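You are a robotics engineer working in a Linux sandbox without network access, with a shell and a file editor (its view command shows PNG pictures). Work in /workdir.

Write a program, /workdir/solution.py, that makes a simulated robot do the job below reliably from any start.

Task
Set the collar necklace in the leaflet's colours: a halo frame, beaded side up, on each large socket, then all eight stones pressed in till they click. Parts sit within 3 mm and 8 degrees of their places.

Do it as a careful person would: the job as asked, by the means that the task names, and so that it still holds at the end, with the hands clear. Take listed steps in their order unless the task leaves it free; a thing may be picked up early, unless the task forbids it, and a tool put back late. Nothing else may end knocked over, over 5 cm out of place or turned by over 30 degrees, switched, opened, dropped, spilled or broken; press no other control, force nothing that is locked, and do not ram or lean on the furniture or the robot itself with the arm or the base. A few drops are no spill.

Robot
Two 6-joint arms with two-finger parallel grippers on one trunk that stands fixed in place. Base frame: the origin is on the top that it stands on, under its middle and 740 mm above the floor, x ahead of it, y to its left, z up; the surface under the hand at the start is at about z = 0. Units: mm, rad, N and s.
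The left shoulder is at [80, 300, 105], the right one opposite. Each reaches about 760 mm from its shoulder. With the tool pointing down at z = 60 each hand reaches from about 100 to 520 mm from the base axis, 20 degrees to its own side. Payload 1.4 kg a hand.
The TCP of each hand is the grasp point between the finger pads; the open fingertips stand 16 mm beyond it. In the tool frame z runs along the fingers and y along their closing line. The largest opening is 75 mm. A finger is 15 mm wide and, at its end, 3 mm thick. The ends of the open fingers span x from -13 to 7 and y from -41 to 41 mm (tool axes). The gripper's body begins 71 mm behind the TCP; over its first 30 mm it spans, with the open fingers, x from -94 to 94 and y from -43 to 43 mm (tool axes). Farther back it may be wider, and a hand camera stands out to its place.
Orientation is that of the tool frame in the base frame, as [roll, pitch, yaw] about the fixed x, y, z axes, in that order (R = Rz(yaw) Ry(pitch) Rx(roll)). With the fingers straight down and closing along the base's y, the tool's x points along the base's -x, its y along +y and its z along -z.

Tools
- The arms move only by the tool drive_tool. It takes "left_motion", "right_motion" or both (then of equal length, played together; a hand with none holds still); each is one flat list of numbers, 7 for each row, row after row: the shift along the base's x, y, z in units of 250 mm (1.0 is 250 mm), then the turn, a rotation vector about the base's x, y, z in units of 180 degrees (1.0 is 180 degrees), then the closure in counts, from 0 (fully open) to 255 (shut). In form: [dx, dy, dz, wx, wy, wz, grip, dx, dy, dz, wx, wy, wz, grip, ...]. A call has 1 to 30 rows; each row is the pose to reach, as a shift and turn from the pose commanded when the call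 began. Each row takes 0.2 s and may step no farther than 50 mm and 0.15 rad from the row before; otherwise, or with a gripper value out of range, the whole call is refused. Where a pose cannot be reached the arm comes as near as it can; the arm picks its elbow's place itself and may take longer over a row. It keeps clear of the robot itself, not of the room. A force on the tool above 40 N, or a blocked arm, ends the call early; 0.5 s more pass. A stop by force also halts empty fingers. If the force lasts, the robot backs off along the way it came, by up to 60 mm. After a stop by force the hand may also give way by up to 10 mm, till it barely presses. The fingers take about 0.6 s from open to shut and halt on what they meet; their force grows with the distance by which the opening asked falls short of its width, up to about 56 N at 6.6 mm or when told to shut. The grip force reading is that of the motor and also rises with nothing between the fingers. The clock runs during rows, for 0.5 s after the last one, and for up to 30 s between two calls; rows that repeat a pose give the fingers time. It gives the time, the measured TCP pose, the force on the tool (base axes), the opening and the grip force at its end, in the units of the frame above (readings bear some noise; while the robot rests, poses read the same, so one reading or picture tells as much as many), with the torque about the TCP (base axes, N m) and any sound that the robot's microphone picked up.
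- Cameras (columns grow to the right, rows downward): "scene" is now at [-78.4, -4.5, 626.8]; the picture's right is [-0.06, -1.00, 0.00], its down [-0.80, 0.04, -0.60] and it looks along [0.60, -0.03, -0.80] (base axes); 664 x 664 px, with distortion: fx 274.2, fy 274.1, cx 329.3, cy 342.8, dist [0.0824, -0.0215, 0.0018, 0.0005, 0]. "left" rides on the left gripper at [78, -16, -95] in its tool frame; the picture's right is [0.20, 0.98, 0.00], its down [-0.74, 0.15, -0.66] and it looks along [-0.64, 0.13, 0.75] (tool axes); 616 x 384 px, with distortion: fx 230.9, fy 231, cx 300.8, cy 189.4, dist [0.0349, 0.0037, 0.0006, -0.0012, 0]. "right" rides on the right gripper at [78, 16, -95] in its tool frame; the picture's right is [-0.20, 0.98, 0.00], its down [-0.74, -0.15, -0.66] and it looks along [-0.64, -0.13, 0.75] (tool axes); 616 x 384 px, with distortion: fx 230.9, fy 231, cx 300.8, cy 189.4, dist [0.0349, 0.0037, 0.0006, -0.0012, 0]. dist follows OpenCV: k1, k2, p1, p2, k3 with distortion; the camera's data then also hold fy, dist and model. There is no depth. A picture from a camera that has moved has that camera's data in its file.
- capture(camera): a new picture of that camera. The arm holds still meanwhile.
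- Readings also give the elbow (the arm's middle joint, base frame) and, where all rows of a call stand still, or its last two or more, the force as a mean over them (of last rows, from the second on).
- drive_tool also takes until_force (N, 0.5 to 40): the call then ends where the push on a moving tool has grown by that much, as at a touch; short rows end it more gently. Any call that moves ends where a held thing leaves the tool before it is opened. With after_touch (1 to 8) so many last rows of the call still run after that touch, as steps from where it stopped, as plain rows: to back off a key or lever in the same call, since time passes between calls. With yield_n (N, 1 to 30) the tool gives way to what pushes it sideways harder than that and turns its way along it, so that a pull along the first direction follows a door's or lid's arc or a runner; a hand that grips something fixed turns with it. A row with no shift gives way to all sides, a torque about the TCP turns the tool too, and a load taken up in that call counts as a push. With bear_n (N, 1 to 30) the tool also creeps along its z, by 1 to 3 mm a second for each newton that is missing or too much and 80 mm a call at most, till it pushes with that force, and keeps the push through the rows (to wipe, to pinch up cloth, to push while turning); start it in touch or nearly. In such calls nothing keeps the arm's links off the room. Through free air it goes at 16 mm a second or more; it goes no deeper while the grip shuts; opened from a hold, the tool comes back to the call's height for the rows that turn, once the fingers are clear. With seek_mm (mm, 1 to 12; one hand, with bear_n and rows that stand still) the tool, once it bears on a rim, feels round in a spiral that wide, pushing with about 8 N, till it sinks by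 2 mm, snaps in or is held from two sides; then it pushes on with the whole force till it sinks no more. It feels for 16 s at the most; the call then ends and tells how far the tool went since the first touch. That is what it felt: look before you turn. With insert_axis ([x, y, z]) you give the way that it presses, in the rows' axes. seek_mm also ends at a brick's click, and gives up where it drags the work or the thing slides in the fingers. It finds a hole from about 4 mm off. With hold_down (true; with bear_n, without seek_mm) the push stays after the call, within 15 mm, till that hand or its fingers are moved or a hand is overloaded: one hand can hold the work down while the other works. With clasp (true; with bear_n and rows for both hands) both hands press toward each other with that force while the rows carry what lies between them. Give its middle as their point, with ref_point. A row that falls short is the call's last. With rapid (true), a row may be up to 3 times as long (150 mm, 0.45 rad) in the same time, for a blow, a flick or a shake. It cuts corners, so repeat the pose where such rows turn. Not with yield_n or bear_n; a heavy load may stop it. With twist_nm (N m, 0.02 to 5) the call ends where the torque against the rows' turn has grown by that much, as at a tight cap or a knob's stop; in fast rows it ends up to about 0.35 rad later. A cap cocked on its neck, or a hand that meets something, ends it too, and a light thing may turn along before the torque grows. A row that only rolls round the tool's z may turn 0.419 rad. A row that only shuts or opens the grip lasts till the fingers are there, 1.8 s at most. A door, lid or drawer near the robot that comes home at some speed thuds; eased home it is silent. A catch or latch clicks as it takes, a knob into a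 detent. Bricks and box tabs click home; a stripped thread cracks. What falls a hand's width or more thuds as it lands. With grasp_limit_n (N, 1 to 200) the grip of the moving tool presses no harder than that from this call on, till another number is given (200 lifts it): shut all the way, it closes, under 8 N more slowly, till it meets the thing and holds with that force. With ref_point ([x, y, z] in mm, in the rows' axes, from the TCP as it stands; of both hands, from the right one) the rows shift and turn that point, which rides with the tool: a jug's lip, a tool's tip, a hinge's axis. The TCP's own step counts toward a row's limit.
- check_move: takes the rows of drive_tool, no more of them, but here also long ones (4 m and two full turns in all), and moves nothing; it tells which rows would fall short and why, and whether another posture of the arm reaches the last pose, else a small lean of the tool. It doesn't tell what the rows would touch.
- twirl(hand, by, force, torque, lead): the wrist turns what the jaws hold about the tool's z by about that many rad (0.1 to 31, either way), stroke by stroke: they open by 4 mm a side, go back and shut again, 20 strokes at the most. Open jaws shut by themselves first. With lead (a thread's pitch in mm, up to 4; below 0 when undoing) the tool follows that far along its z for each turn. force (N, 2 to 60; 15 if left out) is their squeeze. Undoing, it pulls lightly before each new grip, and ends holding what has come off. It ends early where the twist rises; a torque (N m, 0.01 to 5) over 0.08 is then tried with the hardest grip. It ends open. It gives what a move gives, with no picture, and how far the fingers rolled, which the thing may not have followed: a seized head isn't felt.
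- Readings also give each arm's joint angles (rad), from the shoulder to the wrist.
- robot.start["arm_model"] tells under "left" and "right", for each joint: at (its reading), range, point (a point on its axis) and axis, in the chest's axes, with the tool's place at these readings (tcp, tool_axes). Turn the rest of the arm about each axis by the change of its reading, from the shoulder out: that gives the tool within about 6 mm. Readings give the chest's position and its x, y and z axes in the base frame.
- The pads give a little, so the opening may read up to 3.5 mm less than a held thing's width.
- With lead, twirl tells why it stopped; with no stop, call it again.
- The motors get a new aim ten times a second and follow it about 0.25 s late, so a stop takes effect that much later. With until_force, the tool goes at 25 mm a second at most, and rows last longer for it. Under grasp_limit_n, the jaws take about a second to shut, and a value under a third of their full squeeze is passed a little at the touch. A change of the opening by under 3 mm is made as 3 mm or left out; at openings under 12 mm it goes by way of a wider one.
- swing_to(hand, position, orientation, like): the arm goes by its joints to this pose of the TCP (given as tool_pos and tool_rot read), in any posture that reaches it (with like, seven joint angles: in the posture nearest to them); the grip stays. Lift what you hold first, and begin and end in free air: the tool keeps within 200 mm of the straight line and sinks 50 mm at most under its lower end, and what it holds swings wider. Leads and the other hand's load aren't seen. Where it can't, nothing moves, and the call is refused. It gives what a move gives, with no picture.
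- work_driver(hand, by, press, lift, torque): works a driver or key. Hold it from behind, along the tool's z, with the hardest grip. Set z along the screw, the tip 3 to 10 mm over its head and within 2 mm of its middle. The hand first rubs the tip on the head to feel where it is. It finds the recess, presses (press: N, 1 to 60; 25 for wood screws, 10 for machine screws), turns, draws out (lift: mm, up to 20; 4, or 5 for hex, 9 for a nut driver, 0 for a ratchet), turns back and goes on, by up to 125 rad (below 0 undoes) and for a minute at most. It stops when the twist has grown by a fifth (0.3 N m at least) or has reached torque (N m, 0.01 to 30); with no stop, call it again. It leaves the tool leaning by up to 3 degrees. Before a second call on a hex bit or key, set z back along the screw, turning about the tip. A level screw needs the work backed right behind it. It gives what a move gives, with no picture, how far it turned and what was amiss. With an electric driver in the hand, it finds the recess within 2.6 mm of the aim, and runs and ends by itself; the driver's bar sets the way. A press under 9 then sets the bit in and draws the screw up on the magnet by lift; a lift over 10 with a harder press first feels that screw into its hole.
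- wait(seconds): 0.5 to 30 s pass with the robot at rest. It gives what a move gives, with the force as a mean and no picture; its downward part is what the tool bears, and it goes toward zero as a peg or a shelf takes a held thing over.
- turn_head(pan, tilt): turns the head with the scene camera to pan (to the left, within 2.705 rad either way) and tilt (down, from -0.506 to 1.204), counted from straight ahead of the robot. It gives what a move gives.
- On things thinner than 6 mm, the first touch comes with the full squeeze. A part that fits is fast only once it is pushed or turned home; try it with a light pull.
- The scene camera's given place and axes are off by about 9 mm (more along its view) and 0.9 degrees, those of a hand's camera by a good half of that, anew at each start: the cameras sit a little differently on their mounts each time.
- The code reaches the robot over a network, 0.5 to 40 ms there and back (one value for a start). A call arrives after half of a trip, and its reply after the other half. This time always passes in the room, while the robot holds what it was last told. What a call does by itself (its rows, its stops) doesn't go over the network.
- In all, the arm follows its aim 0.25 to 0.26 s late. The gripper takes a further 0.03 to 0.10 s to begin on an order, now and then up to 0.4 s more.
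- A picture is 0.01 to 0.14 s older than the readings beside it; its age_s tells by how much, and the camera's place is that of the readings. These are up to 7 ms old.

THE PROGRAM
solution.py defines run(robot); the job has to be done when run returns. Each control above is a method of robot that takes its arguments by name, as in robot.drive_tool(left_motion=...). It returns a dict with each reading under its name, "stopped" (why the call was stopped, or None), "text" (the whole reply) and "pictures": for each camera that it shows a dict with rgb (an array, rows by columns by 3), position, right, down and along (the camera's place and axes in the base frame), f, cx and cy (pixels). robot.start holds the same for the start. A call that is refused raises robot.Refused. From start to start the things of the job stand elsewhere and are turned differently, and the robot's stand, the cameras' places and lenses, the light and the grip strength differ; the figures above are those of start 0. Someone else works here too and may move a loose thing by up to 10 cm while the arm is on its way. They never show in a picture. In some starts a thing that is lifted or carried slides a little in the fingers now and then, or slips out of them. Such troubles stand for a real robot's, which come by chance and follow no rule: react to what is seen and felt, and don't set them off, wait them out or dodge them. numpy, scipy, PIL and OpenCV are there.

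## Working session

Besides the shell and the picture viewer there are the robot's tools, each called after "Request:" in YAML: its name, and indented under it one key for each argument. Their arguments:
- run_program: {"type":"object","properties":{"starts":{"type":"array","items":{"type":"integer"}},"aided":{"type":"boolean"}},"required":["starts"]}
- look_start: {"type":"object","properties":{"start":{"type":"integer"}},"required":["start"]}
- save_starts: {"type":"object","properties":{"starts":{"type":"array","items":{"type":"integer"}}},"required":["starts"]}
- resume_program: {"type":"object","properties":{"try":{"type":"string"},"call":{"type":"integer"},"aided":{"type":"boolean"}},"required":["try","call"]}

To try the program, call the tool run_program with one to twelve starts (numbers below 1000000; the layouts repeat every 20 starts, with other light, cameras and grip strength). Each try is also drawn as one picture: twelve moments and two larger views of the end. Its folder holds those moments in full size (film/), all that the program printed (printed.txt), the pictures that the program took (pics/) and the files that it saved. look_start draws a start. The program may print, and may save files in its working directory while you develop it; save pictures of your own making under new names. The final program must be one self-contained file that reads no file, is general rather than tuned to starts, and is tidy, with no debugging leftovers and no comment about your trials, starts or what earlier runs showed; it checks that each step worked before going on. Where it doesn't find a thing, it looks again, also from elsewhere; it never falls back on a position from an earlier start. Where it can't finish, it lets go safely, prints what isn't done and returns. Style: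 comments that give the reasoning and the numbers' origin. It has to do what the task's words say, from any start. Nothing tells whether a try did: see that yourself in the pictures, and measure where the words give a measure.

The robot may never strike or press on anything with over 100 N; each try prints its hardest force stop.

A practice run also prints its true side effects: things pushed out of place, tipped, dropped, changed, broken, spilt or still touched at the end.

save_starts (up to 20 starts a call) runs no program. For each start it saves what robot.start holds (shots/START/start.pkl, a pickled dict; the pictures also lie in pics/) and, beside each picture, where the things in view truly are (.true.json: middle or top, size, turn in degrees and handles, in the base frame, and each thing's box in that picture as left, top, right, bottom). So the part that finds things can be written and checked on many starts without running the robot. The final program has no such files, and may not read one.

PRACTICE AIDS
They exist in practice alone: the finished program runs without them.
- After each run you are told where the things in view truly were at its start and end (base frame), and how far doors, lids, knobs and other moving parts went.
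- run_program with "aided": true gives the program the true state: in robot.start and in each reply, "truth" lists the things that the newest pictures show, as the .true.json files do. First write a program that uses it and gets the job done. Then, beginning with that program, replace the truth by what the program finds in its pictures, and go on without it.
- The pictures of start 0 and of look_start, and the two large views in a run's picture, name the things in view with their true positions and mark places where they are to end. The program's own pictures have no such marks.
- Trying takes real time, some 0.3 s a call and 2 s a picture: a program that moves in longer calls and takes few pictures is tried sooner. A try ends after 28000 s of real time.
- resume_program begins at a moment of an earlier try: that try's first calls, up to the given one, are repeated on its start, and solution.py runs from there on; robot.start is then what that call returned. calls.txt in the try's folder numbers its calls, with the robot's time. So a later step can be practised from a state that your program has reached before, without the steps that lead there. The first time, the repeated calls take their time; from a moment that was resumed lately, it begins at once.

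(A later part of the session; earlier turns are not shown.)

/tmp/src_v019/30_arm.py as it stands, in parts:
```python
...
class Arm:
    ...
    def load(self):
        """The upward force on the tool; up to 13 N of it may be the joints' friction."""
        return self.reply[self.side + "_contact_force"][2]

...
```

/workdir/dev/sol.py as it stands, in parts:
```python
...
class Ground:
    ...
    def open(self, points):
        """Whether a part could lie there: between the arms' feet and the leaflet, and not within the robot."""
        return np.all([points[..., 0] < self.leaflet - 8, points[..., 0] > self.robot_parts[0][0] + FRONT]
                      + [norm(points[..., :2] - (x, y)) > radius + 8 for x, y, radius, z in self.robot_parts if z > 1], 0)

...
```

```bash
cd /workdir && for s in 272 275 276 278 279; do python3 dev/brief.py 032_start$s | grep -B0 -A1 '!!' | cut -c1-330; echo; done
```

```text
831 whiteM [40.46 -49.79 16.33] 3.16 -> 7 g0.50(right,35,0,1.2,1.5,9) h[0.14 -0.38 12.81] SL853[-0.89, -0.31] s861[-0. 0.52 -2.4] !!872 the white mini stone isn't where it was
896 overturnedM [-69.59 -16.3 11.45] 174.14 -> None g19.25(left,20,-48,3.5,1.9,9) h[2.91 0.49 15.84] SET [-120. 70. 8.] 13.80 133.28 98.28 SL936[3.14, -0.03]

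165 overturnedL [-174.66 48.76 4.56] 160.26 -> None g11.92(right,155,-38,1.2,2.6,9) h[1.34 0.18 15.78] SET [-70. -110. 8.] 10.32 122.48 87.48 !!198 the overturned large stone isn't where it was
233 overturnedL [-70.36 -128.97 12.42] 171.00 -> None g12.50(right,55,31,1.2,2.3,9) h[-1.14 -0.26 16.15] SET [-10. -160. 8.] 11.73 -139.97 91.97
--
720 tealL [-102.72 -80.63 16.9] 0.00 -> 4 g0.31(right,40,0,1.2,1.4,9) h[-1.82 -0.1 13.13] SL733[1.11, -0.25] SL739[-0.93, 0.49] s749[0.39 -0.07 -3.98] SNAP18 !!763 the white mini stone isn't where it was
787 whiteM [-70.25 -69.82 16.75] 0.00 -> 5 g0.74(right,20,0,1.2,1.4,9) h[0.12 -0.02 12.7] s819[0.94 0.49 -3.75] SNAP18

801 redM [-91.28 89.22 16.75] 0.00 -> 6 g0.64(right,-5,0,1.2,1.4,9) h[-0.54 -0.06 13.81] s845[-1.47 -0.4 -3.06] !!856 the red mini stone isn't where it was
882 redM [-82.94 16.75 15.96] 35.00 -> None g2.59(right,85,0,1.2,2.2,9) h[-1.24 0.06 12.41] SET [-90. 90. 8.] 2.02 -35.24 0.00

678 pinkL [105.55 -73.16 16.9] 0.00 -> 3 g0.45(right,100,0,1.2,1.4,9) h[0.16 -0.52 12.69] SL713[0.7, -0.11] s713[0.42 -0.68 -4.3] SNAP18 !!727 the teal large stone isn't where it was
746 tealL [-50.83 -149.6 16.98] 24.00 -> 4 g2.20(right,90,0,1.2,2.0,9) h[-0.86 -0.02 12.64] SET [-70. -80. 8.] 1.78 -23.59 0.00 SL775[0.09, 0.52]

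202 black frame [19.93 191.05 17.5] 0.00 -> 1 g0.41(left,-60,0,1.2,2.0,9) h[1.78 0.7 12.93] f245[0.31 -0.38 -1.88] f254[-0.02 0.34 -1.56] f270[0.13 -1.13 -1.26] f285[0.02 1.39 -1.12] f300[-0.12 -0.91 -1.28] f311[0.37 -2.03 -1.06] f328[0.08 0.91 -0.91] !!329 the black frame doesn't find socket 2 SET [-100. 80. 8.] 5.90 -0.04 0.04
349 black frame [-108.54 93.33 10.4] 0.00 -> 1 g1.42(left,-45,0,1.2,1.4,9) h[2.11 -0.53 16.09] SL370[-0.81, 0.13] SL373[0.74, 0.32] f385[1.89 -1.01 -0.42] f392[-0.86 0.2 -4.07]
```

```bash
cd /workdir && python3 - <<'E'
import pickle,numpy as np
np.set_printoptions(precision=2,suppress=True,linewidth=220)
R=pickle.load(open('/tmp/picks.pkl','rb'))
for s in 'lm':
    Q=[r for r in R if r['s']==s and r['tilt']<15];c=lambda k:np.array([r[k] for r in Q])
    for y,X in (('ez',['dTz']),('ez',['dTz','dTa','dx']),('ez',['dTz','dTa','dx','tilt']),('dx',['dTz','dTa']),('dx',['dTz','dTa','tilt'])):
        A=np.c_[tuple(c(k) for k in X)+(np.ones(len(Q)),)];b=np.linalg.lstsq(A,c(y),rcond=None)[0];print(s,y,X,b,'res sd %.2f'%(c(y)-A@b).std())
E
```

```text
l ez ['dTz'] [ 0.84 -0.46] res sd 0.42
l ez ['dTz', 'dTa', 'dx'] [ 0.67 -0.24  0.33 -0.42] res sd 0.40
l ez ['dTz', 'dTa', 'dx', 'tilt'] [ 0.73 -0.1   0.13 -0.12 -0.17] res sd 0.33
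l dx ['dTz', 'dTa'] [ 0.51  0.67 -0.12] res sd 0.40
l dx ['dTz', 'dTa', 'tilt'] [ 0.48  0.67 -0.07  0.04] res sd 0.37
m ez ['dTz'] [ 0.66 -0.5 ] res sd 0.57
m ez ['dTz', 'dTa', 'dx'] [ 0.6   0.07  0.12 -0.45] res sd 0.56
m ez ['dTz', 'dTa', 'dx', 'tilt'] [ 0.62  0.09  0.09 -0.05 -0.37] res sd 0.55
m dx ['dTz', 'dTa'] [ 0.25  0.62 -0.43] res sd 0.74
m dx ['dTz', 'dTa', 'tilt'] [ 0.28  0.61 -0.08 -0.28] res sd 0.72
```

```bash
cd /workdir && ls && wc -l src/*.py && cat src/00_doc.py src/10_base.py src/20_model.py src/30_arm.py
```

```text
data
dev
pics
runs
shots
solution.py
src
start0
    18 src/00_doc.py
   185 src/10_base.py
   151 src/20_model.py
   333 src/30_arm.py
   138 src/40_locate.py
   424 src/45_parts.py
    49 src/47_leaflet.py
    82 src/50_ground.py
   243 src/60_bench.py
   141 src/70_stock.py
   380 src/80_hands.py
   214 src/90_job.py
  2358 total
"""Set the collar necklace: five halo frames, then eight stones, in the leaflet's colours.

The arms' readings are centimetres and degrees off, while a stud has to meet its funnel within
about a millimetre. So all work is done by sight, in the frame of the board:

1. The head's camera finds the board and the collar on it.
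2. Every picture of a hand's camera is placed by the edges of board and collar. That tells where
   the hand truly is, and teaches a model of the arm's errors.
3. The parts are found by fitting their outlines to several views, the pattern is read from the
   leaflet's last panel, and whatever lies in the way is set aside.
4. A part is gripped by its rim, measured between the fingers and let down on its socket. A frame
   has to sink round the socket; a stone has to sink into the funnel and is pressed till it clicks.
   A stone that lies tilted or overturned is first stood up on the mat, in several grips if need be.
5. A step that fails raises Trouble. The program then empties the hand, looks for what is missing
   and plans anew. At the end it looks the sockets over and draws both hands back.

Lengths are in mm, angles in rad and forces in N.
"""
import re
from collections import Counter
from copy import copy
from dataclasses import dataclass, replace
from functools import lru_cache, partial
from itertools import product

import cv2
import numpy as np
from scipy.ndimage import gaussian_filter1d
from scipy.optimize import linear_sum_assignment
from scipy.spatial.transform import Rotation

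DEG = np.pi / 180
UP = np.array([0.0, 0.0, 1.0])
LEVEL = np.eye(3)[:2]
BALL = np.array([np.divide(v, np.linalg.norm(v)) for v in product((-1, 0, 1), repeat=3) if any(v)])


class Trouble(Exception):
    """A step didn't work; the message says what was seen or felt."""


# ---------------------------------------------------------------- geometry

def unit(v):
    v = np.asarray(v, float)
    return v / np.maximum(np.linalg.norm(v, axis=-1, keepdims=True), 1e-12)


def norm(v):
    return np.linalg.norm(v, axis=-1)


def rot(w):
    return cv2.Rodrigues(np.array(w, float))[0]


def pose(R=np.eye(3), p=(0, 0, 0)):
    T = np.eye(4)
    T[:3, :3], T[:3, 3] = R, p
    return T


def flat_pose(x, y, yaw):
    return pose(rot(yaw * UP), (x, y, 0))


def apply(T, points):
    return np.asarray(points, float) @ T[:3, :3].T + T[:3, 3]


def shifted(T, by):
    return pose(T[:3, :3], T[:3, 3] + by)


def nudge(T, twist):
    """T shifted by twist[:3] and turned about its own origin by twist[3:]."""
    return pose(rot(twist[3:6]) @ T[:3, :3], T[:3, 3] + twist[:3])


def gap(goal, T):
    """The twist that nudges T to goal."""
    turn = Rotation.from_matrix(goal[:3, :3] @ T[:3, :3].T).as_rotvec()
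    return np.r_[goal[:3, 3] - T[:3, 3], turn]


def down(yaw, lean=0.0):
    """Tool axes with the fingers down and the camera looking towards yaw.

    A positive lean tips the hand's body that way too, about the closing line.
    """
    return rot(yaw * UP) @ rot([0, lean, 0]) @ np.diag([-1.0, 1.0, -1.0])


def heading(angle):
    return np.stack([np.cos(angle), np.sin(angle), np.zeros_like(angle)], -1)


def tilt_of(axis):
    return np.arccos(np.clip(axis[2], -1, 1))


# ------------------------------------------------------------------ cameras

class View:
    """A picture with its lens and its camera's pose T."""

    def __init__(self, picture):
        self.rgb = np.asarray(picture["rgb"], np.float32)
        self.focal = np.array([picture["f"], picture.get("fy", picture["f"])])
        self.centre = np.array([picture["cx"], picture["cy"]])
        self.dist = np.array(picture.get("dist", np.zeros(5)), float)
        u, _, vt = np.linalg.svd(np.c_[picture["right"], picture["down"], picture["along"]])
        self.T = pose(u @ vt, picture["position"])
        self.clear = np.ones(self.rgb.shape[:2], np.uint8)   # 0 where the hand hides the scene
        self.hidden = []                                     # balls round parts that hide edges
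        self.placed = False                                  # whether landmarks have borne T out

    @property
    def eye(self):
        return self.T[:3, 3]

    def project(self, points):
        """Pixels of points; those behind the camera or far outside its field land at -1000."""
        c = (np.asarray(points, float) - self.eye) @ self.T[:3, :3]
        x, y = np.moveaxis(c[..., :2] / np.maximum(c[..., 2:], 1e-3), -1, 0)
        r = np.minimum(x * x + y * y, 4.0)
        k1, k2, p1, p2, k3 = self.dist
        g = 1 + r * (k1 + r * (k2 + r * k3))
        uv = np.stack([x * g + 2 * p1 * x * y + p2 * (r + 2 * x * x),
                       y * g + p1 * (r + 2 * y * y) + 2 * p2 * x * y], -1)
        return np.where((c[..., 2:] > 1) & (r[..., None] < 4), uv * self.focal + self.centre, -1e3)

    def rays(self, uv):
        K = np.array([[self.focal[0], 0, self.centre[0]], [0, self.focal[1], self.centre[1]], [0, 0, 1]])
        n = cv2.undistortPoints(np.array(uv, float).reshape(-1, 1, 2), K, self.dist).reshape(-1, 2)
        return unit(np.c_[n, np.ones(len(n))] @ self.T[:3, :3].T)

    def sample(self, uv, image=None, how=cv2.INTER_LINEAR):
        uv = np.atleast_2d(uv).astype(np.float32)
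        grid = uv if uv.ndim == 3 else uv[:, None]
        out = cv2.remap(self.rgb if image is None else image, grid[..., 0], grid[..., 1], how)
        return out if uv.ndim == 3 else out[:, 0]

    def sees(self, points):
        return self.sample(self.project(points), self.clear, cv2.INTER_NEAREST) > 0

    def blank(self, corners):
        """Mark the hull of the corners as not clear."""
        # Straight lines bend in the lens, so the corners are joined by points in between.
        share = np.linspace(0, 1, 9)[:, None, None, None]
        uv = self.project(corners[None] * share + corners[:, None] * (1 - share)).reshape(-1, 2)
        uv = np.round(uv[uv[:, 0] > -999]).astype(np.int32)
        if len(uv):
            cv2.fillConvexPoly(self.clear, cv2.convexHull(uv), 0)

    def plan(self, xs, ys, z):
        """The plane at height z as seen from above, and where it is in view."""
        uv = self.project(np.stack(np.broadcast_arrays(xs[:, None], ys[None], z), -1))
        return self.sample(uv), self.sample(uv, self.clear, cv2.INTER_NEAREST) > 0

    def edges(self, points, tangents, channel, reach):
        """Look for an edge across each model point, up to reach pixels off.

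        The edge is one where the colour channel (weights of R, G, B) falls from the tangent's
        left to its right. Gives the offsets (pixels), how a shift of the point would change
        them (pixels per mm), and the edge's step (0 where there is none).
        """
        uv = self.project(points)
        along = unit(self.project(points + 0.05 * tangents) - uv)
        out = np.c_[-along[:, 1], along[:, 0]]
        steps = np.arange(-reach - 2, reach + 2.01, 0.25)
        lines = uv[:, None] + steps[:, None] * out[:, None]
        colours = self.sample(lines, how=cv2.INTER_CUBIC)
        level = (colours * np.asarray(channel, np.float32).reshape(-1, 1, 3)).sum(2)
        fall = -4 * gaussian_filter1d(level, 2, axis=1, order=1)
        i, j = np.arange(len(uv)), fall[:, 8:-8].argmax(1) + 8
        a, b, c = fall[i, j - 1], fall[i, j], fall[i, j + 1]
        offset = steps[j] + 0.125 * (a - c) / np.minimum(a - 2 * b + c, -1e-6)
        found = (j > 8) & (j < len(steps) - 9) & (b > 2.5 + 0.04 * colours[i, j].max(1))
        for side in (-8, 8):
            found &= self.sample(lines[i, j + side], self.clear, cv2.INTER_NEAREST) > 0
        slope = np.stack([((self.project(points + 0.05 * e) - uv) * out).sum(1) for e in np.eye(3)], 1)
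        return offset * found, np.where(found[:, None], slope / 0.05, 0), b * found


def twist_rows(points, slope, origin):
    """How the edge offsets change with a twist of the model about origin."""
    return np.c_[slope, np.cross(points - origin, slope)]


def robust_step(rows, offsets, information, pull, reach):
    """One step of a fit to edges, under a Gaussian prior whose mean lies at pull.

    Edges are taken as good to half a pixel; false ones are weighed down ever more strictly.
    Gives the step, its information matrix and the offsets that remain.
    """
    step = np.zeros(len(pull))
    for scale in reach * np.array([1.0, 0.6, 0.4, 0.3, 0.25, 0.25]):
        weight = 1 / (1 + ((offsets - rows @ step) / scale) ** 2) ** 2 / max(0.5, scale / 2) ** 2
        total = information + rows.T @ (rows * weight[:, None])
        step = np.linalg.solve(total, information @ pull + rows.T @ (weight * offsets))
    return step, total, offsets - rows @ step


# ------------------------------------------------------- the kit's measures
# All in mm, measured by fitting these outlines to hand camera pictures. The job is worked in
# the board's frame: the origin on the table under its middle, x away from the robot.

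BOARD_HALF = np.array([145.0, 250.0])
BOARD_Z, RIM_Z = 8.0, 12.0
POSTS = np.array([(20, 135), (20, 191), (-36, 191), (20, -135), (20, -191)], float)
POST_R, POST_Z, POST_SEAT = 5.73, 18.0, 15.1   # the white posts that the frames come on
HOLDERS = [(x, y, 6.38, 3.07) for x, y in [(-36, 135), (-92, 135), (-36, -135), (-36, -191), (-92, -135)]]
HOLDERS += [(x, y, 5.05, 2.24) for x, y in [(-92, 191), (-92, -191), (76, -135)]]   # x, y, radius, bore
HOLDER_Z = 14.5
RIM_WIDTH = 6.0
LEAFLET_X, LEAFLET_LEAN = 168.0, 31.5 * DEG     # its lower edge behind the board, and how it leans back

# The collar's frame has its origin in the middle of the neck ring; its sockets lie on two arcs
# towards -x, listed from +y to -y (from left to right for the robot).
COLLAR_ON_BOARD = (30.0, 0.0)
PLATE_Z, SOCKET_Z = 10.3, 14.0
CLICK_DEPTH = 4.1                              # of a stud's tip under its socket's top, once home
NECK_R, BAND_R = 59.16, 66.74
LARGE_AT, LARGE_ARC, LARGE_LOBE = np.array([-54, -27, 0, 27, 54]) * DEG, 83.0, 16.66
MINI_AT, MINI_ARC, MINI_LOBE, STEM = np.array([-19, 0, 19]) * DEG, 118.0, 10.69, 7.28
SOCKETS = np.r_[-LARGE_ARC * heading(LARGE_AT), -MINI_ARC * heading(MINI_AT)] + SOCKET_Z * UP

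RED, BLUE, WARM = np.array([1.0, 0, 0]), np.array([0, 0, 1.0]), np.array([0.7, 0.3, 0])

# A finger's outline as its camera sees it: tool x, distance outward from the pad, tool z. It runs
# down the far edge, over the tip and up the outside; the ends lead on into the gripper's body.
FINGER = np.array([[-50.86, 2.31, -35.0], [-6.38, -0.45, 14.39], [4.95, 0.47, 16.96],
                   [6.19, 2.72, 16.37], [6.31, 7.58, -11.45], [6.35, 22.81, -48.0]])
TIP = np.array([-0.5, 0.0, 16.9])              # the middle between the fingers' ends
# The gripper's body and the wrist, as tool x, half width and z. The fingers' roots and the camera's
# radius were measured by leaning the hand till it met the table; the rest is the robot's data.
BODY = np.array([(x, y, z) for x, half, z in ((-100, 43, -57), (-80, 43, -60), (-60, 43, -65), (-40, 43, -71),
                                              (-10, 43, -71), (20, 43, -71), (20, 43, -101), (-94, 43, -101),
                                              (50, 15, -95), (-50, 45, -170), (45, 45, -170))
                 for y in np.linspace(-half, half, 7)])
CAMERA_R = 16.0


def placed(R, where, point=TIP):
    """The pose with axes R that has its point at where."""
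    return pose(R, np.asarray(where, float) - R @ point)


def arc(centre, radius, first, last, z, count, inward=False):
    """Points and tangents of a level arc; its inside is the bright side unless inward."""
    a = np.linspace(first, last, count)
    points = np.r_[centre[:2], z] - radius * heading(a)
    return points, heading(a + (np.pi / 2 if inward else -np.pi / 2))


def joined(pieces):
    return [np.concatenate(column) for column in zip(*pieces)]


def collar_outline():
    middle = np.zeros(2)
    pieces = [arc(middle, NECK_R, -148 * DEG, 148 * DEG, PLATE_Z, 100, inward=True)]
    for s in (1, -1):
        pieces.append(arc(middle, BAND_R, s * 74 * DEG, s * 148 * DEG, PLATE_Z, 28))
        for k, first, last, count in ((2, -5, 165, 22), (1, 20, 85, 8), (0, 37, 58, 3)):
            pieces.append(arc(SOCKETS[2 + s * k], LARGE_LOBE, s * first * DEG, s * last * DEG, PLATE_Z, count))
    for socket, a in zip(SOCKETS[5:], MINI_AT):
        pieces.append(arc(socket, MINI_LOBE, a - 120 * DEG, a + 120 * DEG, PLATE_Z, 20))
        for s in (1, -1):
            stem = -np.outer([101, 104, 107], heading(a)) + s * STEM * heading(a + np.pi / 2) + PLATE_Z * UP
            pieces.append((stem, np.tile(-s * heading(a), (3, 1))))
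    return joined(pieces)


def board_marks():
    """The fixed white rings and posts, with the colour channel that shows each best."""
    pieces = []
    for x, y, radius, bore in HOLDERS:
        pieces.append((*arc((x, y), radius, 0, 330 * DEG, HOLDER_Z, 12), np.tile(RED, (12, 1))))
        pieces.append((*arc((x, y), bore, 0, 315 * DEG, HOLDER_Z, 8, inward=True), np.tile(RED, (8, 1))))
    for post in POSTS:
        pieces.append((*arc(post, POST_R, 0, 330 * DEG, POST_Z, 12), np.tile(BLUE, (12, 1))))
    return joined(pieces)


def board_sides(eye):
    """The rim's top edges that stand against the table as seen from eye."""
    pieces = [(np.zeros((0, 3)),) * 3]
    for k in range(4):
        out, along = heading(k * np.pi / 2), heading((k - 1) * np.pi / 2)
        middle = out * BOARD_HALF[k % 2] + RIM_Z * UP
        if (middle - eye) @ out > 0:
            points = middle + np.outer(np.linspace(-0.96, 0.96, 30) * BOARD_HALF[1 - k % 2], along)
            pieces.append((points, np.tile(along, (30, 1)), np.tile(WARM, (30, 1))))
    return joined(pieces)


COLLAR_EDGE, BOARD_MARKS = collar_outline(), board_marks()


def on_collar(xy, margin=0.0):
    """Whether points of the collar's frame lie over its plate, widened by margin."""
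    x, y = np.moveaxis(np.asarray(xy)[..., :2], -1, 0)
    r, a = np.hypot(x, y), np.abs(np.arctan2(y, -x))
    inside = (r > NECK_R - margin) & (r < np.where(a < 62 * DEG, 92, BAND_R) + margin) & (a < 152 * DEG)
    for k, socket in enumerate(SOCKETS):
        inside |= np.hypot(x - socket[0], y - socket[1]) < (LARGE_LOBE if k < 5 else MINI_LOBE) + margin
    for b in MINI_AT:
        inside |= (np.abs(y * np.cos(b) - x * np.sin(b)) < STEM + margin) & (x < 0) & (r > 90) & (r < MINI_ARC)
    return inside


def finger_points(outline, side, opening):
    return (outline + [0, opening / 2, 0]) * [1, side, 1]


def finger_edges(opening, eye):
    """Points and tangents of both fingers' outlines in the tool's frame."""
    pieces = []
    for side in (1, -1):
        corners = finger_points(FINGER, side, opening)
< truncated lines 345-421 >
...v(board)
        self.foot = apply(self.to_board, self.pivots[0]) * [1, 1, 0]
        self.state, self.spread = np.zeros(len(DOUBT)), np.diag(DOUBT ** 2)
        self.state[SLACK.start] = -PLAY

    def chain(self, q):
        """The tool's pose in the base frame by the arm model, its Jacobian and the joints' places."""
        T, axes, pivots = np.eye(4), [], []
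        for axis, pivot, angle in zip(self.axes, self.pivots, q - self.zero):
            axes.append(T[:3, :3] @ axis)
            pivots.append(apply(T, pivot))
            turn = rot(axis * angle)
            T = T @ pose(turn, pivot - turn @ pivot)
        T, axes, pivots = T @ self.home, np.array(axes), np.array(pivots)
        return T, np.r_[np.cross(axes, T[:3, 3] - pivots).T, axes.T], pivots

    def true(self, q, slack=None):
        """The tool's true pose at readings q, and its derivatives by the state and by q."""
        x, slack = self.state, self.slack if slack is None else slack
        T, _, pivots = self.chain(q)
        # The hand's weight bends the three pitch joints by its lever about each.
        hand = (T[:3, 3] + pivots[5]) / 2
        lever = np.cross(hand - pivots[1:4], -UP) @ rot((q[0] - self.zero[0]) * UP) @ self.axes[1] / 300
        T, J, _ = self.chain(q + x[OFFSET] + x[STRAY] + x[SLACK] * slack + np.r_[0, x[SAG] * lever, 0, 0])
        stand = nudge(pose(p=self.foot), x[BASE]) @ pose(p=-self.foot) @ self.to_board
        T, J = stand @ T @ nudge(np.eye(4), x[WRIST]), np.kron(np.eye(2), stand[:3, :3]) @ J
        swing = np.eye(6)
        swing[:3, 3:] = np.cross(np.eye(3), T[:3, 3] - self.foot).T
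        return T, np.c_[J, swing, J * slack, J[:, 1:4] * lever, np.kron(np.eye(2), T[:3, :3]), J], J

    @property
    def tool(self):
        return self.true(self.q)[0]

    @property
    def straining(self):
        """Whether the arm pushes on something: by more than friction explains in its force, or in its lag."""
        return (self.reply[self.side + "_contact_force"][2] > 13
                or (np.abs(self.order - self.q) - FRICTION).max() > 0.8 * DEG)

    @property
    def empty(self):
        """Whether shut fingers hold nothing; the smallest part keeps them 7 mm apart."""
        return self.opening < 4.5

    def listen(self, reply):
        self.clicks += any(word in str(reply.get("heard")) for word in ("snap", "click"))
        return reply

    def read(self, reply):
        """Take in a reply's readings. The pose is read more finely than the joints, so use both."""
        self.reply = self.listen(reply)
        self.opening = reply[self.side + "_grip_width"]
        q = np.array(reply[self.side + "_joint angles"])[JOINTS]
        T, J, _ = self.chain(q)
        told = pose(Rotation.from_euler("xyz", reply[self.side + "_tool_rot"]).as_matrix(),
                    reply[self.side + "_tool_pos"])
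        weight = 1 / np.array([0.2, 0.2, 0.2, 0.001, 0.001, 0.001])
        A = J * weight[:, None]
        q = q + np.linalg.solve(A.T @ A + np.eye(6) / 0.001 ** 2, A.T @ (gap(told, T) * weight))
        moved, self.q = q - self.q, q
        self.slack = np.clip(self.slack + moved / PLAY, -1, 1)
        # The stray part of a joint's error is drawn anew as the joint moves.
        keep = np.ones(len(DOUBT))
        keep[STRAY] = 0.9 * np.exp(-np.abs(moved) / (2 * DEG))
        self.state *= keep
        self.spread = self.spread * np.outer(keep, keep) + np.diag((1 - keep ** 2) * DOUBT ** 2)

    def doubt(self):
        """Covariance of the tool's pose."""
        H = self.true(self.q)[1]
        return H @ self.spread @ H.T

    @property
    def untaught(self):
        return np.trace(self.doubt()[:3, :3]) > 6 ** 2

    def learn(self, seen, covariance):
        """Kalman update by a picture: the tool's pose and covariance after the fit to its edges."""
        before = self.state.copy()
        for _ in range(3):
            T, H, _ = self.true(self.q)
            prior = H @ self.spread @ H.T
            gain = self.spread @ H.T @ np.linalg.inv(prior)
            self.state = before + gain @ (gap(seen, T) + H @ (self.state - before))
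        self.spread = self.spread - gain @ (prior - covariance) @ gain.T
        self.spread = (self.spread + self.spread.T) / 2

    def solve(self, goal, seed=None):
        """Joint readings that put the tool at goal, or None where they lie out of range."""
        if seed is None:
            # Start from the elbow-up posture, turned towards the goal and rolled to its yaw.
            aim = np.linalg.inv(self.to_board) @ goal
            to_wrist = apply(aim, (-44, 0, -165)) - self.pivots[0]
            bearing = np.arctan2(to_wrist[1], to_wrist[0])
            yaw = np.arctan2(-aim[0, 1], aim[1, 1])
            seed = np.r_[bearing, 0.55, 1.2, 1.4, np.pi / 2, (bearing - yaw + np.pi) % (2 * np.pi) - np.pi]
        q = np.array(seed, float)
        for _ in range(25):
            T, _, J = self.true(q, np.clip(self.slack + (q - self.q) / PLAY, -1, 1))
            step = np.linalg.lstsq(J, gap(goal, T), rcond=None)[0]
            q += step * min(1, 0.5 / max(np.abs(step).max(), 1e-9))
            if np.abs(step).max() < 3e-4:
                return q if self.room(q) > 0 else None
        return None

    def room(self, q):
        """The least way from q to a joint's limit, less what friction takes."""
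        return (np.minimum(q - self.limits[:, 0], self.limits[:, 1] - q) - FRICTION - 0.7 * DEG).min()

    def clearance(self, q):
        """How far the hand truly keeps from the axes of its own foot and upper arm, which are some 40 mm thick.

        The robot's own guard goes by the readings, and these may be 25 mm off.
        """
        T, _, (_, shoulder, elbow, *_) = self.chain(q + self.state[OFFSET])
        axis = np.r_[np.linspace(shoulder * [1, 1, 0], shoulder, 6), np.linspace(shoulder, elbow, 14)]
        return norm(apply(T, self.body)[:, None] - axis).min()

    def hide(self, view, links=5, radius=68):
        """Blank the first so many links in a view. They are up to 100 mm thick, and their place is less sure."""
        T, _, pivots = self.chain(self.q + self.state[OFFSET])
        joints = np.r_[[self.foot], apply(self.to_board, np.r_[pivots[1:5], [T[:3, 3]]])]
        for ends in list(zip(joints, joints[1:]))[:links]:
            view.blank(np.concatenate([end + radius * BALL for end in ends]))

    def capture(self):
        view = View(self.listen(self.robot.capture(camera=self.side))["pictures"][self.side])
        view.T = self.mount
        hide_hand(view, self.opening)
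        view.T = self.tool @ self.mount
        return view

    # -- moving

    def rows(self, orders):
        """Joint orders as the robot takes them."""
        origin, rows = self.chain(self.order)[0], []
        for order in orders:
            twist = gap(self.chain(order)[0], origin)
            rows += [*map(float, twist[:3] / 250), *map(float, twist[3:] / np.pi), self.grip]
        return {self.side + "_motion": rows}

    def held_back(self, path):
        """Ask the robot at which rows of a joint path, counted from 1, it would keep the arm off itself."""
        text = self.robot.check_move(**self.rows(path)).get(f"{self.side} hand would fall short", "")
        return [int(row) for row in re.findall(r"\d+", text.split("(")[0])]

    def send(self, orders, opening=None, **options):
        """Send rows given as joint orders; gives the reply."""
        if opening is not None:
            self.grip = int(round(255 * (1 - opening / 75)))
        steps = [self.order]
        for order in orders:
            # A row may span 50 mm and 0.15 rad; a longer one is cut up.
            stride = gap(self.chain(order)[0], self.chain(steps[-1])[0])
            count = int(max(norm(stride[:3]) / 42, norm(stride[3:]) / 0.13)) + 1
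            steps += list(np.linspace(steps[-1], order, count + 1)[1:])
        for first in range(1, len(steps), 30):
            batch = steps[first:first + 30]
            self.read(self.robot.drive_tool(**self.rows(batch), **options))
            # A stop by force or by a blocked arm makes the measured pose the commanded one.
            self.order = self.q.copy() if "now the measured" in str(self.reply["stopped"]) else batch[-1]
            if self.reply["stopped"]:
                break
        return self.reply

    def follow(self, path, opening=None):
        """Take the joints along path, each order ahead of its joint by the friction."""
        path, first = np.array(path), self.q
        steps = np.diff(np.r_[[first], path], axis=0)
        moving = np.abs(path - first).max(0) > 0.03 * DEG
        way = np.sign(steps) * moving
        for i in range(1, len(way)):
            way[i] = np.where(np.abs(steps[i]) > 1e-5, way[i], way[i - 1])
        orders = list(path + way * FRICTION)
        stopped = self.send(orders + orders[-1:], opening)["stopped"]
        event('follow',side=self.side,first=first,goal=path[-1],q=self.q,way=way[-1],last=self.slack,free=True,n=len(path))  #dbg
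        # Near itself, the robot holds an arm back without saying so.
        short = norm(gap(self.chain(path[-1])[0], self.chain(self.q)[0])[:3])
        self.settle(first, way[-1], not stopped and short < 15)
        if stopped or short >= 15:
            raise Trouble(f"the {self.side} hand ends {short:.0f} mm short of its goal; {stopped or 'it was held back'}")

    def settle(self, first, way, whole):
        """After a move through free air, tell from the readings where the orders stand.

        A joint that moved trails its order by about the friction, so no error can pile up, whatever
        a stop has done to the order. Joints land some 0.2 degrees at random, so a short move's
        lesson is taken only in part.
        """
        moved = np.abs(self.q - first)
        lead = np.clip(self.order - self.q, -FRICTION, FRICTION)
        lead = np.where((moved > 0.12 * DEG) & (way != 0), way * FRICTION, lead) * whole
        trust = np.where(moved > 2 * DEG, 0.75, 0.45) if whole else 1.0
        self.order += trust * (self.q + lead - self.order)

    def line(self, first, last, pace):
        """Joint path that takes the fingertips straight from first to last, softly at both ends."""
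        here, goal = self.true(first)[0], self.true(last)[0]
        start, end = apply(here, TIP), apply(goal, TIP)
        length = max(norm(end - start) / pace, norm(gap(goal, here)[3:]) / 0.08, np.abs(last - first).max() / 0.09)
        count = int(np.ceil(length)) + (length > 1)
        path = []
        for share in np.arange(1, count) / count:
            share = 0.6 * share + 0.4 * share * share * (3 - 2 * share)
            # The joints' even way gives the turn, so the wrist never rolls through its limit.
            even = first + share * (last - first)
            T, tip = self.true(even)[0], start + share * (end - start)
            q = self.solve(placed(T[:3, :3], tip), even)
            if q is None:
                # Round the arm's own foot: keep to the joints' way, but at the line's height.
                q = self.solve(placed(T[:3, :3], np.r_[apply(T, TIP)[:2], tip[2]]), even)
            path.append(even if q is None else q)
        return path + [last]

    def route(self, goals, pace):
        """Joint path through the poses in straight lines, at pace mm a row; None if out of reach."""
        path = [self.q]
        for goal in goals:
            near = norm(gap(goal, self.true(path[-1])[0])[3:]) < 0.3
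            end = self.solve(goal, path[-1] if near else None)
            if end is None:
                return None
            path += self.line(path[-1], end, pace)
        return path[1:]

    def move(self, goal, pace=12.0):
        path = self.route([goal], pace)
        if path is None:
            raise Trouble(f"the {self.side} hand can't reach where it should go")
        self.follow(path)

    def levers(self, point):
        """How a point of the tool moves with each joint (mm per rad, a column for each)."""
        T, _, J = self.true(self.q)
        return J[:3] + np.cross(J[3:].T, apply(T, point) - T[:3, 3]).T

    def trim(self, point, miss):
        """Shift a point of the tool by a few mm at most.

        Every joint that moves sticks and slips by some 0.3 degrees, so only base, shoulder and
        wrist pitch are used, and only those that have something to do. The steps add up on the
        orders till a stuck joint breaks loose. Near the arm's foot shoulder and wrist move the
        point much the same way; there the elbow stands in for the shoulder.
        """
        levers, step = self.levers(point), np.zeros(6)
        joints = [0, 1, 3] if abs(np.linalg.det(unit(levers.T[[0, 1, 3]]))) > 0.45 else [0, 2, 3]
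        step[joints] = np.linalg.solve(levers[:, joints], miss)
        step *= 0.8 * (np.abs(step) * norm(levers.T) > [0.25, 0.4, 0.25, 0.25, 0, 0])
        way = np.sign(step)
        order = self.order + step + way * np.maximum(0.5 * FRICTION - (self.order - self.q) * way, 0)
        self.send([np.clip(order, self.q - FRICTION - 1.5 * DEG, self.q + FRICTION + 1.5 * DEG)] * 2)

    def lower(self, point, depth):
        """Let the tool sink by the shoulder alone. What stops it is pushed by some 0.7 N for each mm left."""
        order, end = self.order.copy(), self.q[1] + FRICTION[1] - depth / self.levers(point)[2, 1]
        orders = [np.r_[order[0], shoulder, order[2:]] for shoulder in np.linspace(order[1], end, 5)[1:]]
        self.send(orders + orders[-1:])

    def press(self, point, forces):
        """Push straight down at a point of the tool, harder by steps, till something clicks; then ease off."""
        rest, give, clicks = self.q, -self.levers(point)[2] / STIFFNESS, self.clicks
        for force in forces:
            order = rest + force * give + [0, FRICTION[1], 0, 0, 0, 0]
            stopped = self.send([(self.order + order) / 2, order, order])["stopped"]
            note('press',force,self.reply.get('heard'),apply(self.tool,point),self.reply[self.side+'_contact_force'],stopped)  #dbg
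            if stopped or self.clicks > clicks:
                break
        self.relax()

    def relax(self):
        """Stop pushing on whatever the tool has met."""
        self.send([(self.order + self.q) / 2, self.q, self.q])

    def set_fingers(self, opening):
        self.send([self.order] * 4, opening, grasp_limit_n=200)

    def release(self, opening):
        """Ease the squeeze before the fingers open, or the pads may flick the part away."""
        self.send([self.order] * 4, grasp_limit_n=3)
        note('eased',self.opening,self.reply[self.side+'_gripper_force'])  #dbg
        self.send([self.order] * 5, opening)

    def close(self):
        """Shut the fingers slowly till they touch, so as not to knock the part askew, and then hard."""
        self.send([self.order] * 8, 0, grasp_limit_n=6)
        note('soft',self.opening)  #dbg
        self.send([self.order] * 4, 0, grasp_limit_n=200)
```

```bash
cd /workdir && sed -n 138,151p src/20_model.py; sed -n 1,66p src/30_arm.py; cat src/40_locate.py
```

```text
        view.blank(finger_points(np.r_[FINGER[[0, 4, 5]], pad, root], side, opening))
    view.clear = cv2.erode(view.clear, np.ones((3, 3), np.uint8))


def fit_mount(view, opening, nominal):
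    """The camera's true pose in the tool's frame, from the fingers that it sees."""
    information = np.diag(1 / np.array([6, 6, 6, 0.4 * DEG, 0.4 * DEG, 0.4 * DEG]) ** 2)
    view.T = nominal
    for reach in (22, 14, 8, 4, 2, 1.5):
        points, tangents = finger_edges(opening, view.eye)
        offset, slope, step = view.edges(points, tangents, (0.3, 0.2, 0.5), reach)
        rows = -twist_rows(points, slope, view.eye)[step > 0]
        view.T = nudge(view.T, robust_step(rows, offset[step > 0], information, gap(nominal, view.T), reach)[0])
    return view.T

# ---------------------------------------------------------------- the arms

JOINTS = [0, 1, 3, 4, 5, 6]          # the third of the seven readings is no joint
# Half widths of the joints' friction: a joint stays put till its order is that far ahead.
FRICTION = np.array([0.22, 0.85, 0.25, 0.2, 0.4, 0.3]) * DEG
STIFFNESS = np.array([80, 80, 80, 40, 10, 10]) * 1000.0    # N mm per rad, from pushes on the table
PLAY = 0.17 * DEG                    # half the play between a motor and its link

# What the readings don't tell about an arm, learnt from every picture of the board.
OFFSET, BASE, SLACK, SAG, WRIST, STRAY = (slice(0, 6), slice(6, 12), slice(12, 18), slice(18, 21),
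                                          slice(21, 27), slice(27, 33))
DOUBT = np.r_[np.array([3, 2, 2, 2, 2, 2]) * DEG, 12, 12, 2, [0.5 * DEG] * 3, [0.08 * DEG] * 6, [0.3 * DEG] * 3,
              0.7, 0.7, 1.5, [0.3 * DEG] * 3, [0.06 * DEG] * 6]


class Arm:
    """One arm. Its poses are those of the true tool in the board's frame."""

    def __init__(self, robot, side, board):
        self.robot, self.side = robot, side
        start = robot.start
        model = start["arm_model"][side]
        chest = pose(np.transpose(start["chest axes"]), start["chest position"])
        self.zero = np.array(model["at"])[JOINTS]
        self.limits = np.array(model["range"])[JOINTS]
        self.axes = unit(np.array(model["axis"])[JOINTS] @ chest[:3, :3].T)
        self.pivots = apply(chest, np.array(model["point"])[JOINTS])
        self.home = chest @ pose(Rotation.from_matrix(np.transpose(model["tool_axes"])).as_matrix(), model["tcp"])
        self.forget(board)
        self.slack = np.zeros(6)
        self.q, self.grip, self.clicks = self.zero, 0, 0
        self.read(start)
        self.order = self.q.copy()       # the motors' aim, counted from the middle of their friction

        view = View(start["pictures"][side])
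        self.mount = np.linalg.inv(self.chain(self.q)[0]) @ view.T
        self.body = np.r_[BODY, self.mount[:3, 3] + CAMERA_R * BALL]
        self.mount = fit_mount(view, self.opening, self.mount)

    # -- where it is

    def forget(self, board):
        """Begin to learn afresh, with the board at that pose in the base frame."""
        self.to_board = np.linalg.inv(board)
        self.foot = apply(self.to_board, self.pivots[0]) * [1, 1, 0]
        self.state, self.spread = np.zeros(len(DOUBT)), np.diag(DOUBT ** 2)
        self.state[SLACK.start] = -PLAY

    def chain(self, q):
        """The tool's pose in the base frame by the arm model, its Jacobian and the joints' places."""
        T, axes, pivots = np.eye(4), [], []
        for axis, pivot, angle in zip(self.axes, self.pivots, q - self.zero):
            axes.append(T[:3, :3] @ axis)
            pivots.append(apply(T, pivot))
            turn = rot(axis * angle)
            T = T @ pose(turn, pivot - turn @ pivot)
        T, axes, pivots = T @ self.home, np.array(axes), np.array(pivots)
        return T, np.r_[np.cross(axes, T[:3, 3] - pivots).T, axes.T], pivots

    def true(self, q, slack=None):
        """The tool's true pose at readings q, and its derivatives by the state and by q."""
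        x, slack = self.state, self.slack if slack is None else slack
        T, _, pivots = self.chain(q)
        # The hand's weight bends the three pitch joints by its lever about each.
        hand = (T[:3, 3] + pivots[5]) / 2

# ------------------------------------------------- finding board and collar

def best_match(image, valid, shape, xs, ys, half, yaws, border=0):
    """Place and yaw at which shape(points), a pattern of plus and minus, fits a plan best.

    The pattern spans half to every side; its middle keeps border cells from the plan's ends.
    """
    pitch = xs[1] - xs[0]
    count = int(half / pitch)
    span = np.arange(-count, count + 1) * pitch
    grid = np.stack(np.broadcast_arrays(span[:, None], span[None], 0.0), -1)
    best = (-np.inf,)
    for yaw in yaws:
        pattern = shape(grid @ rot(yaw * UP)).astype(np.float32)
        score = cv2.filter2D((image * valid).astype(np.float32), -1, pattern / np.abs(pattern).sum(),
                             borderType=cv2.BORDER_CONSTANT)
        score = score[border:len(xs) - border, border:len(ys) - border]
        i, j = np.unravel_index(score.argmax(), score.shape)
        best = max(best, (score[i, j], xs[i + border], ys[j + border], yaw))
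    return np.array(best[1:]), best[0]


def contrast(level, valid, width):
    """The logarithm of level over its mean round about, which takes out light and shade."""
    level, valid = np.log(level + 12), valid.astype(np.float32)
    mean = cv2.GaussianBlur(level * valid, (0, 0), width) / (cv2.GaussianBlur(valid, (0, 0), width) + 1e-3)
    return np.clip(level - mean, -0.5, 0.5)


def match_collar(view, middle, within, yaws):
    xs, ys = (c + np.arange(-within - 135, within + 135, 1.5) for c in middle[:2])
    colours, valid = view.plan(xs, ys, PLATE_Z)

    def shape(points):
        plate = on_collar(points)
        border = on_collar(points, 7) & ~plate
        edge = plate & ~on_collar(points, -7)
        return edge / edge.sum() - border / border.sum()

    return best_match(contrast(colours[..., 0], valid, 8), valid, shape, xs, ys, 138, yaws, border=90)


def match_board(view):
    """The board's place in the base frame: a blue oblong that its table frames in warm colours."""
    xs, ys = np.arange(-50, 800, 4.0), np.arange(-750, 750, 4.0)
    colours, valid = view.plan(xs, ys, RIM_Z)
    blue = (colours[..., 2] - colours[..., 0]) / (colours[..., 2] + colours[..., 0] + 20)

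    def shape(points):
        beyond = (np.abs(points[..., :2]) - BOARD_HALF).max(-1)
        return (np.abs(beyond) < 24) * -np.sign(beyond)

    return best_match(np.clip(blue, -0.15, 0.15), valid, shape, xs, ys, 320, np.arange(-30, 31, 2) * DEG)


def track(view, carrier, covariance, collar, collar_doubt, reaches, start=None):
    """Fit a view's pose and the collar's place to the edges of board and collar.

    carrier is the pose that the camera rides on and covariance that pose's; collar is (x, y, yaw)
    with its doubt. Gives both anew, the carrier's covariance, and for the board and the collar
    how many edge points fit and how many should have been seen.
    """
    mount = np.linalg.inv(carrier) @ view.T
    information = np.zeros((9, 9))
    information[:6, :6], information[6:, 6:] = np.linalg.inv(covariance), np.diag(np.power(collar_doubt, -2.0))
    T, place = start or (carrier, collar)
    for reach in reaches:
        view.T = T @ mount
        lying = flat_pose(*place)
        loose = apply(lying, COLLAR_EDGE[0]), COLLAR_EDGE[1] @ lying[:3, :3].T
        points, tangents, channels = joined([(*loose, np.tile(RED, (len(loose[0]), 1))),
                                             BOARD_MARKS, board_sides(view.eye)])
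        of_collar = np.arange(len(points)) < len(loose[0])
        offset, slope, step = view.edges(points, tangents, channels, reach)
        shown = view.sees(points)
        for centre, radius in view.hidden:
            shown &= norm(np.cross(unit(points - view.eye), centre - view.eye)) > radius
        slope = slope * shown[:, None]
        rows = np.c_[-twist_rows(points, slope, T[:3, 3]),
                     twist_rows(points, slope, lying[:3, 3])[:, [0, 1, 5]] * of_collar[:, None]]
        twist, total, rest = robust_step(rows, offset, information, np.r_[gap(carrier, T), collar - place], reach)
        T, place = nudge(T, twist), place + twist[6:]
    view.T = T @ mount
    fits = shown & (step > 0) & (np.abs(rest) < 0.6)
    counts = [((fits & group).sum(), (shown & group).sum()) for group in (~of_collar, of_collar)]
    return T, place, np.linalg.inv(total)[:6, :6], counts


def find_board(picture):
    """From a scene picture: the board's pose in the base frame, the view in the board's frame, the collar."""
    view = View(picture)
    told = view.T
    view.T = np.linalg.inv(flat_pose(*match_board(view)[0])) @ told
    collar, _ = match_collar(view, COLLAR_ON_BOARD, 110, np.arange(-30, 31, 5) * DEG)
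    covariance = np.diag(np.r_[15, 15, 15, [1.5 * DEG] * 3] ** 2)
    _, collar, _, counts = track(view, view.T, covariance, collar, (5, 5, 3 * DEG), (5, 4, 3, 2, 1.5))
    if min(fit / max(shown, 1) for fit, shown in counts) < 0.55:
        return None
    view.placed = True
    # The camera is better placed by the board than by its own data; those only say where the
    # board lies on the level table: the yaw, and the spot under the camera.
    turn = told[:3, :3] @ view.T[:3, :3].T
    yaw = np.arctan2(turn[1, 0] - turn[0, 1], turn[0, 0] + turn[1, 1])
    return flat_pose(*(told[:3, 3] - rot(yaw * UP) @ view.eye)[:2], yaw), view, collar


def locate(arm, view, collar, collar_doubt):
    """Place a hand's view by the board and the collar, and teach the arm what was learnt.

    Gives the collar's place, or None where the collar doesn't show as it should.
    """
    carrier, covariance = arm.tool, arm.doubt()
    rough = arm.untaught
    start, reaches = None, (5, 3, 2, 1.5)
    if rough:
        # Too far off for edges: shift the arm till the collar lies where it is known to lie.
        found, _ = match_collar(view, collar, 50, collar[2] + np.arange(-9, 10, 3) * DEG)
        start = flat_pose(*collar) @ np.linalg.inv(flat_pose(*found)) @ carrier, collar
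        reaches = (12, 10, 8, 6, 4, 3, 2, 1.5)
    T, place, after, counts = track(view, carrier, covariance, collar, collar_doubt, reaches, start)
    (board_fit, board_shown), (collar_fit, collar_shown) = counts
    if not rough and collar_shown > 60 and collar_fit < 0.45 * collar_shown:
        # The collar is loose and may have been moved: search for it afresh.
        view.T = carrier @ arm.mount
        found, _ = match_collar(view, collar, 110, collar[2] + np.arange(-60, 61, 4) * DEG)
        again = track(view, carrier, covariance, found, (4, 4, 4 * DEG), (8, 5, 3, 2, 1.5))
        note('collar search',collar_fit,collar_shown,found,again[3])  #dbg
        if again[3][1][0] > max(1.3 * collar_fit, 50):
            T, place, after, counts = again
            (board_fit, board_shown), (collar_fit, collar_shown) = counts
    view.placed = board_fit + collar_fit > max(0.35 * (board_shown + collar_shown), 100 if rough else 20)
    event('locate',side=arm.side,gap=gap(T,carrier),counts=counts,place=place,placed=view.placed,T=T)  #dbg
    if view.placed:
        arm.learn(T, after)
    view.T = arm.tool @ arm.mount
    return place if view.placed and collar_fit > max(40, 0.4 * collar_shown) else None
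```

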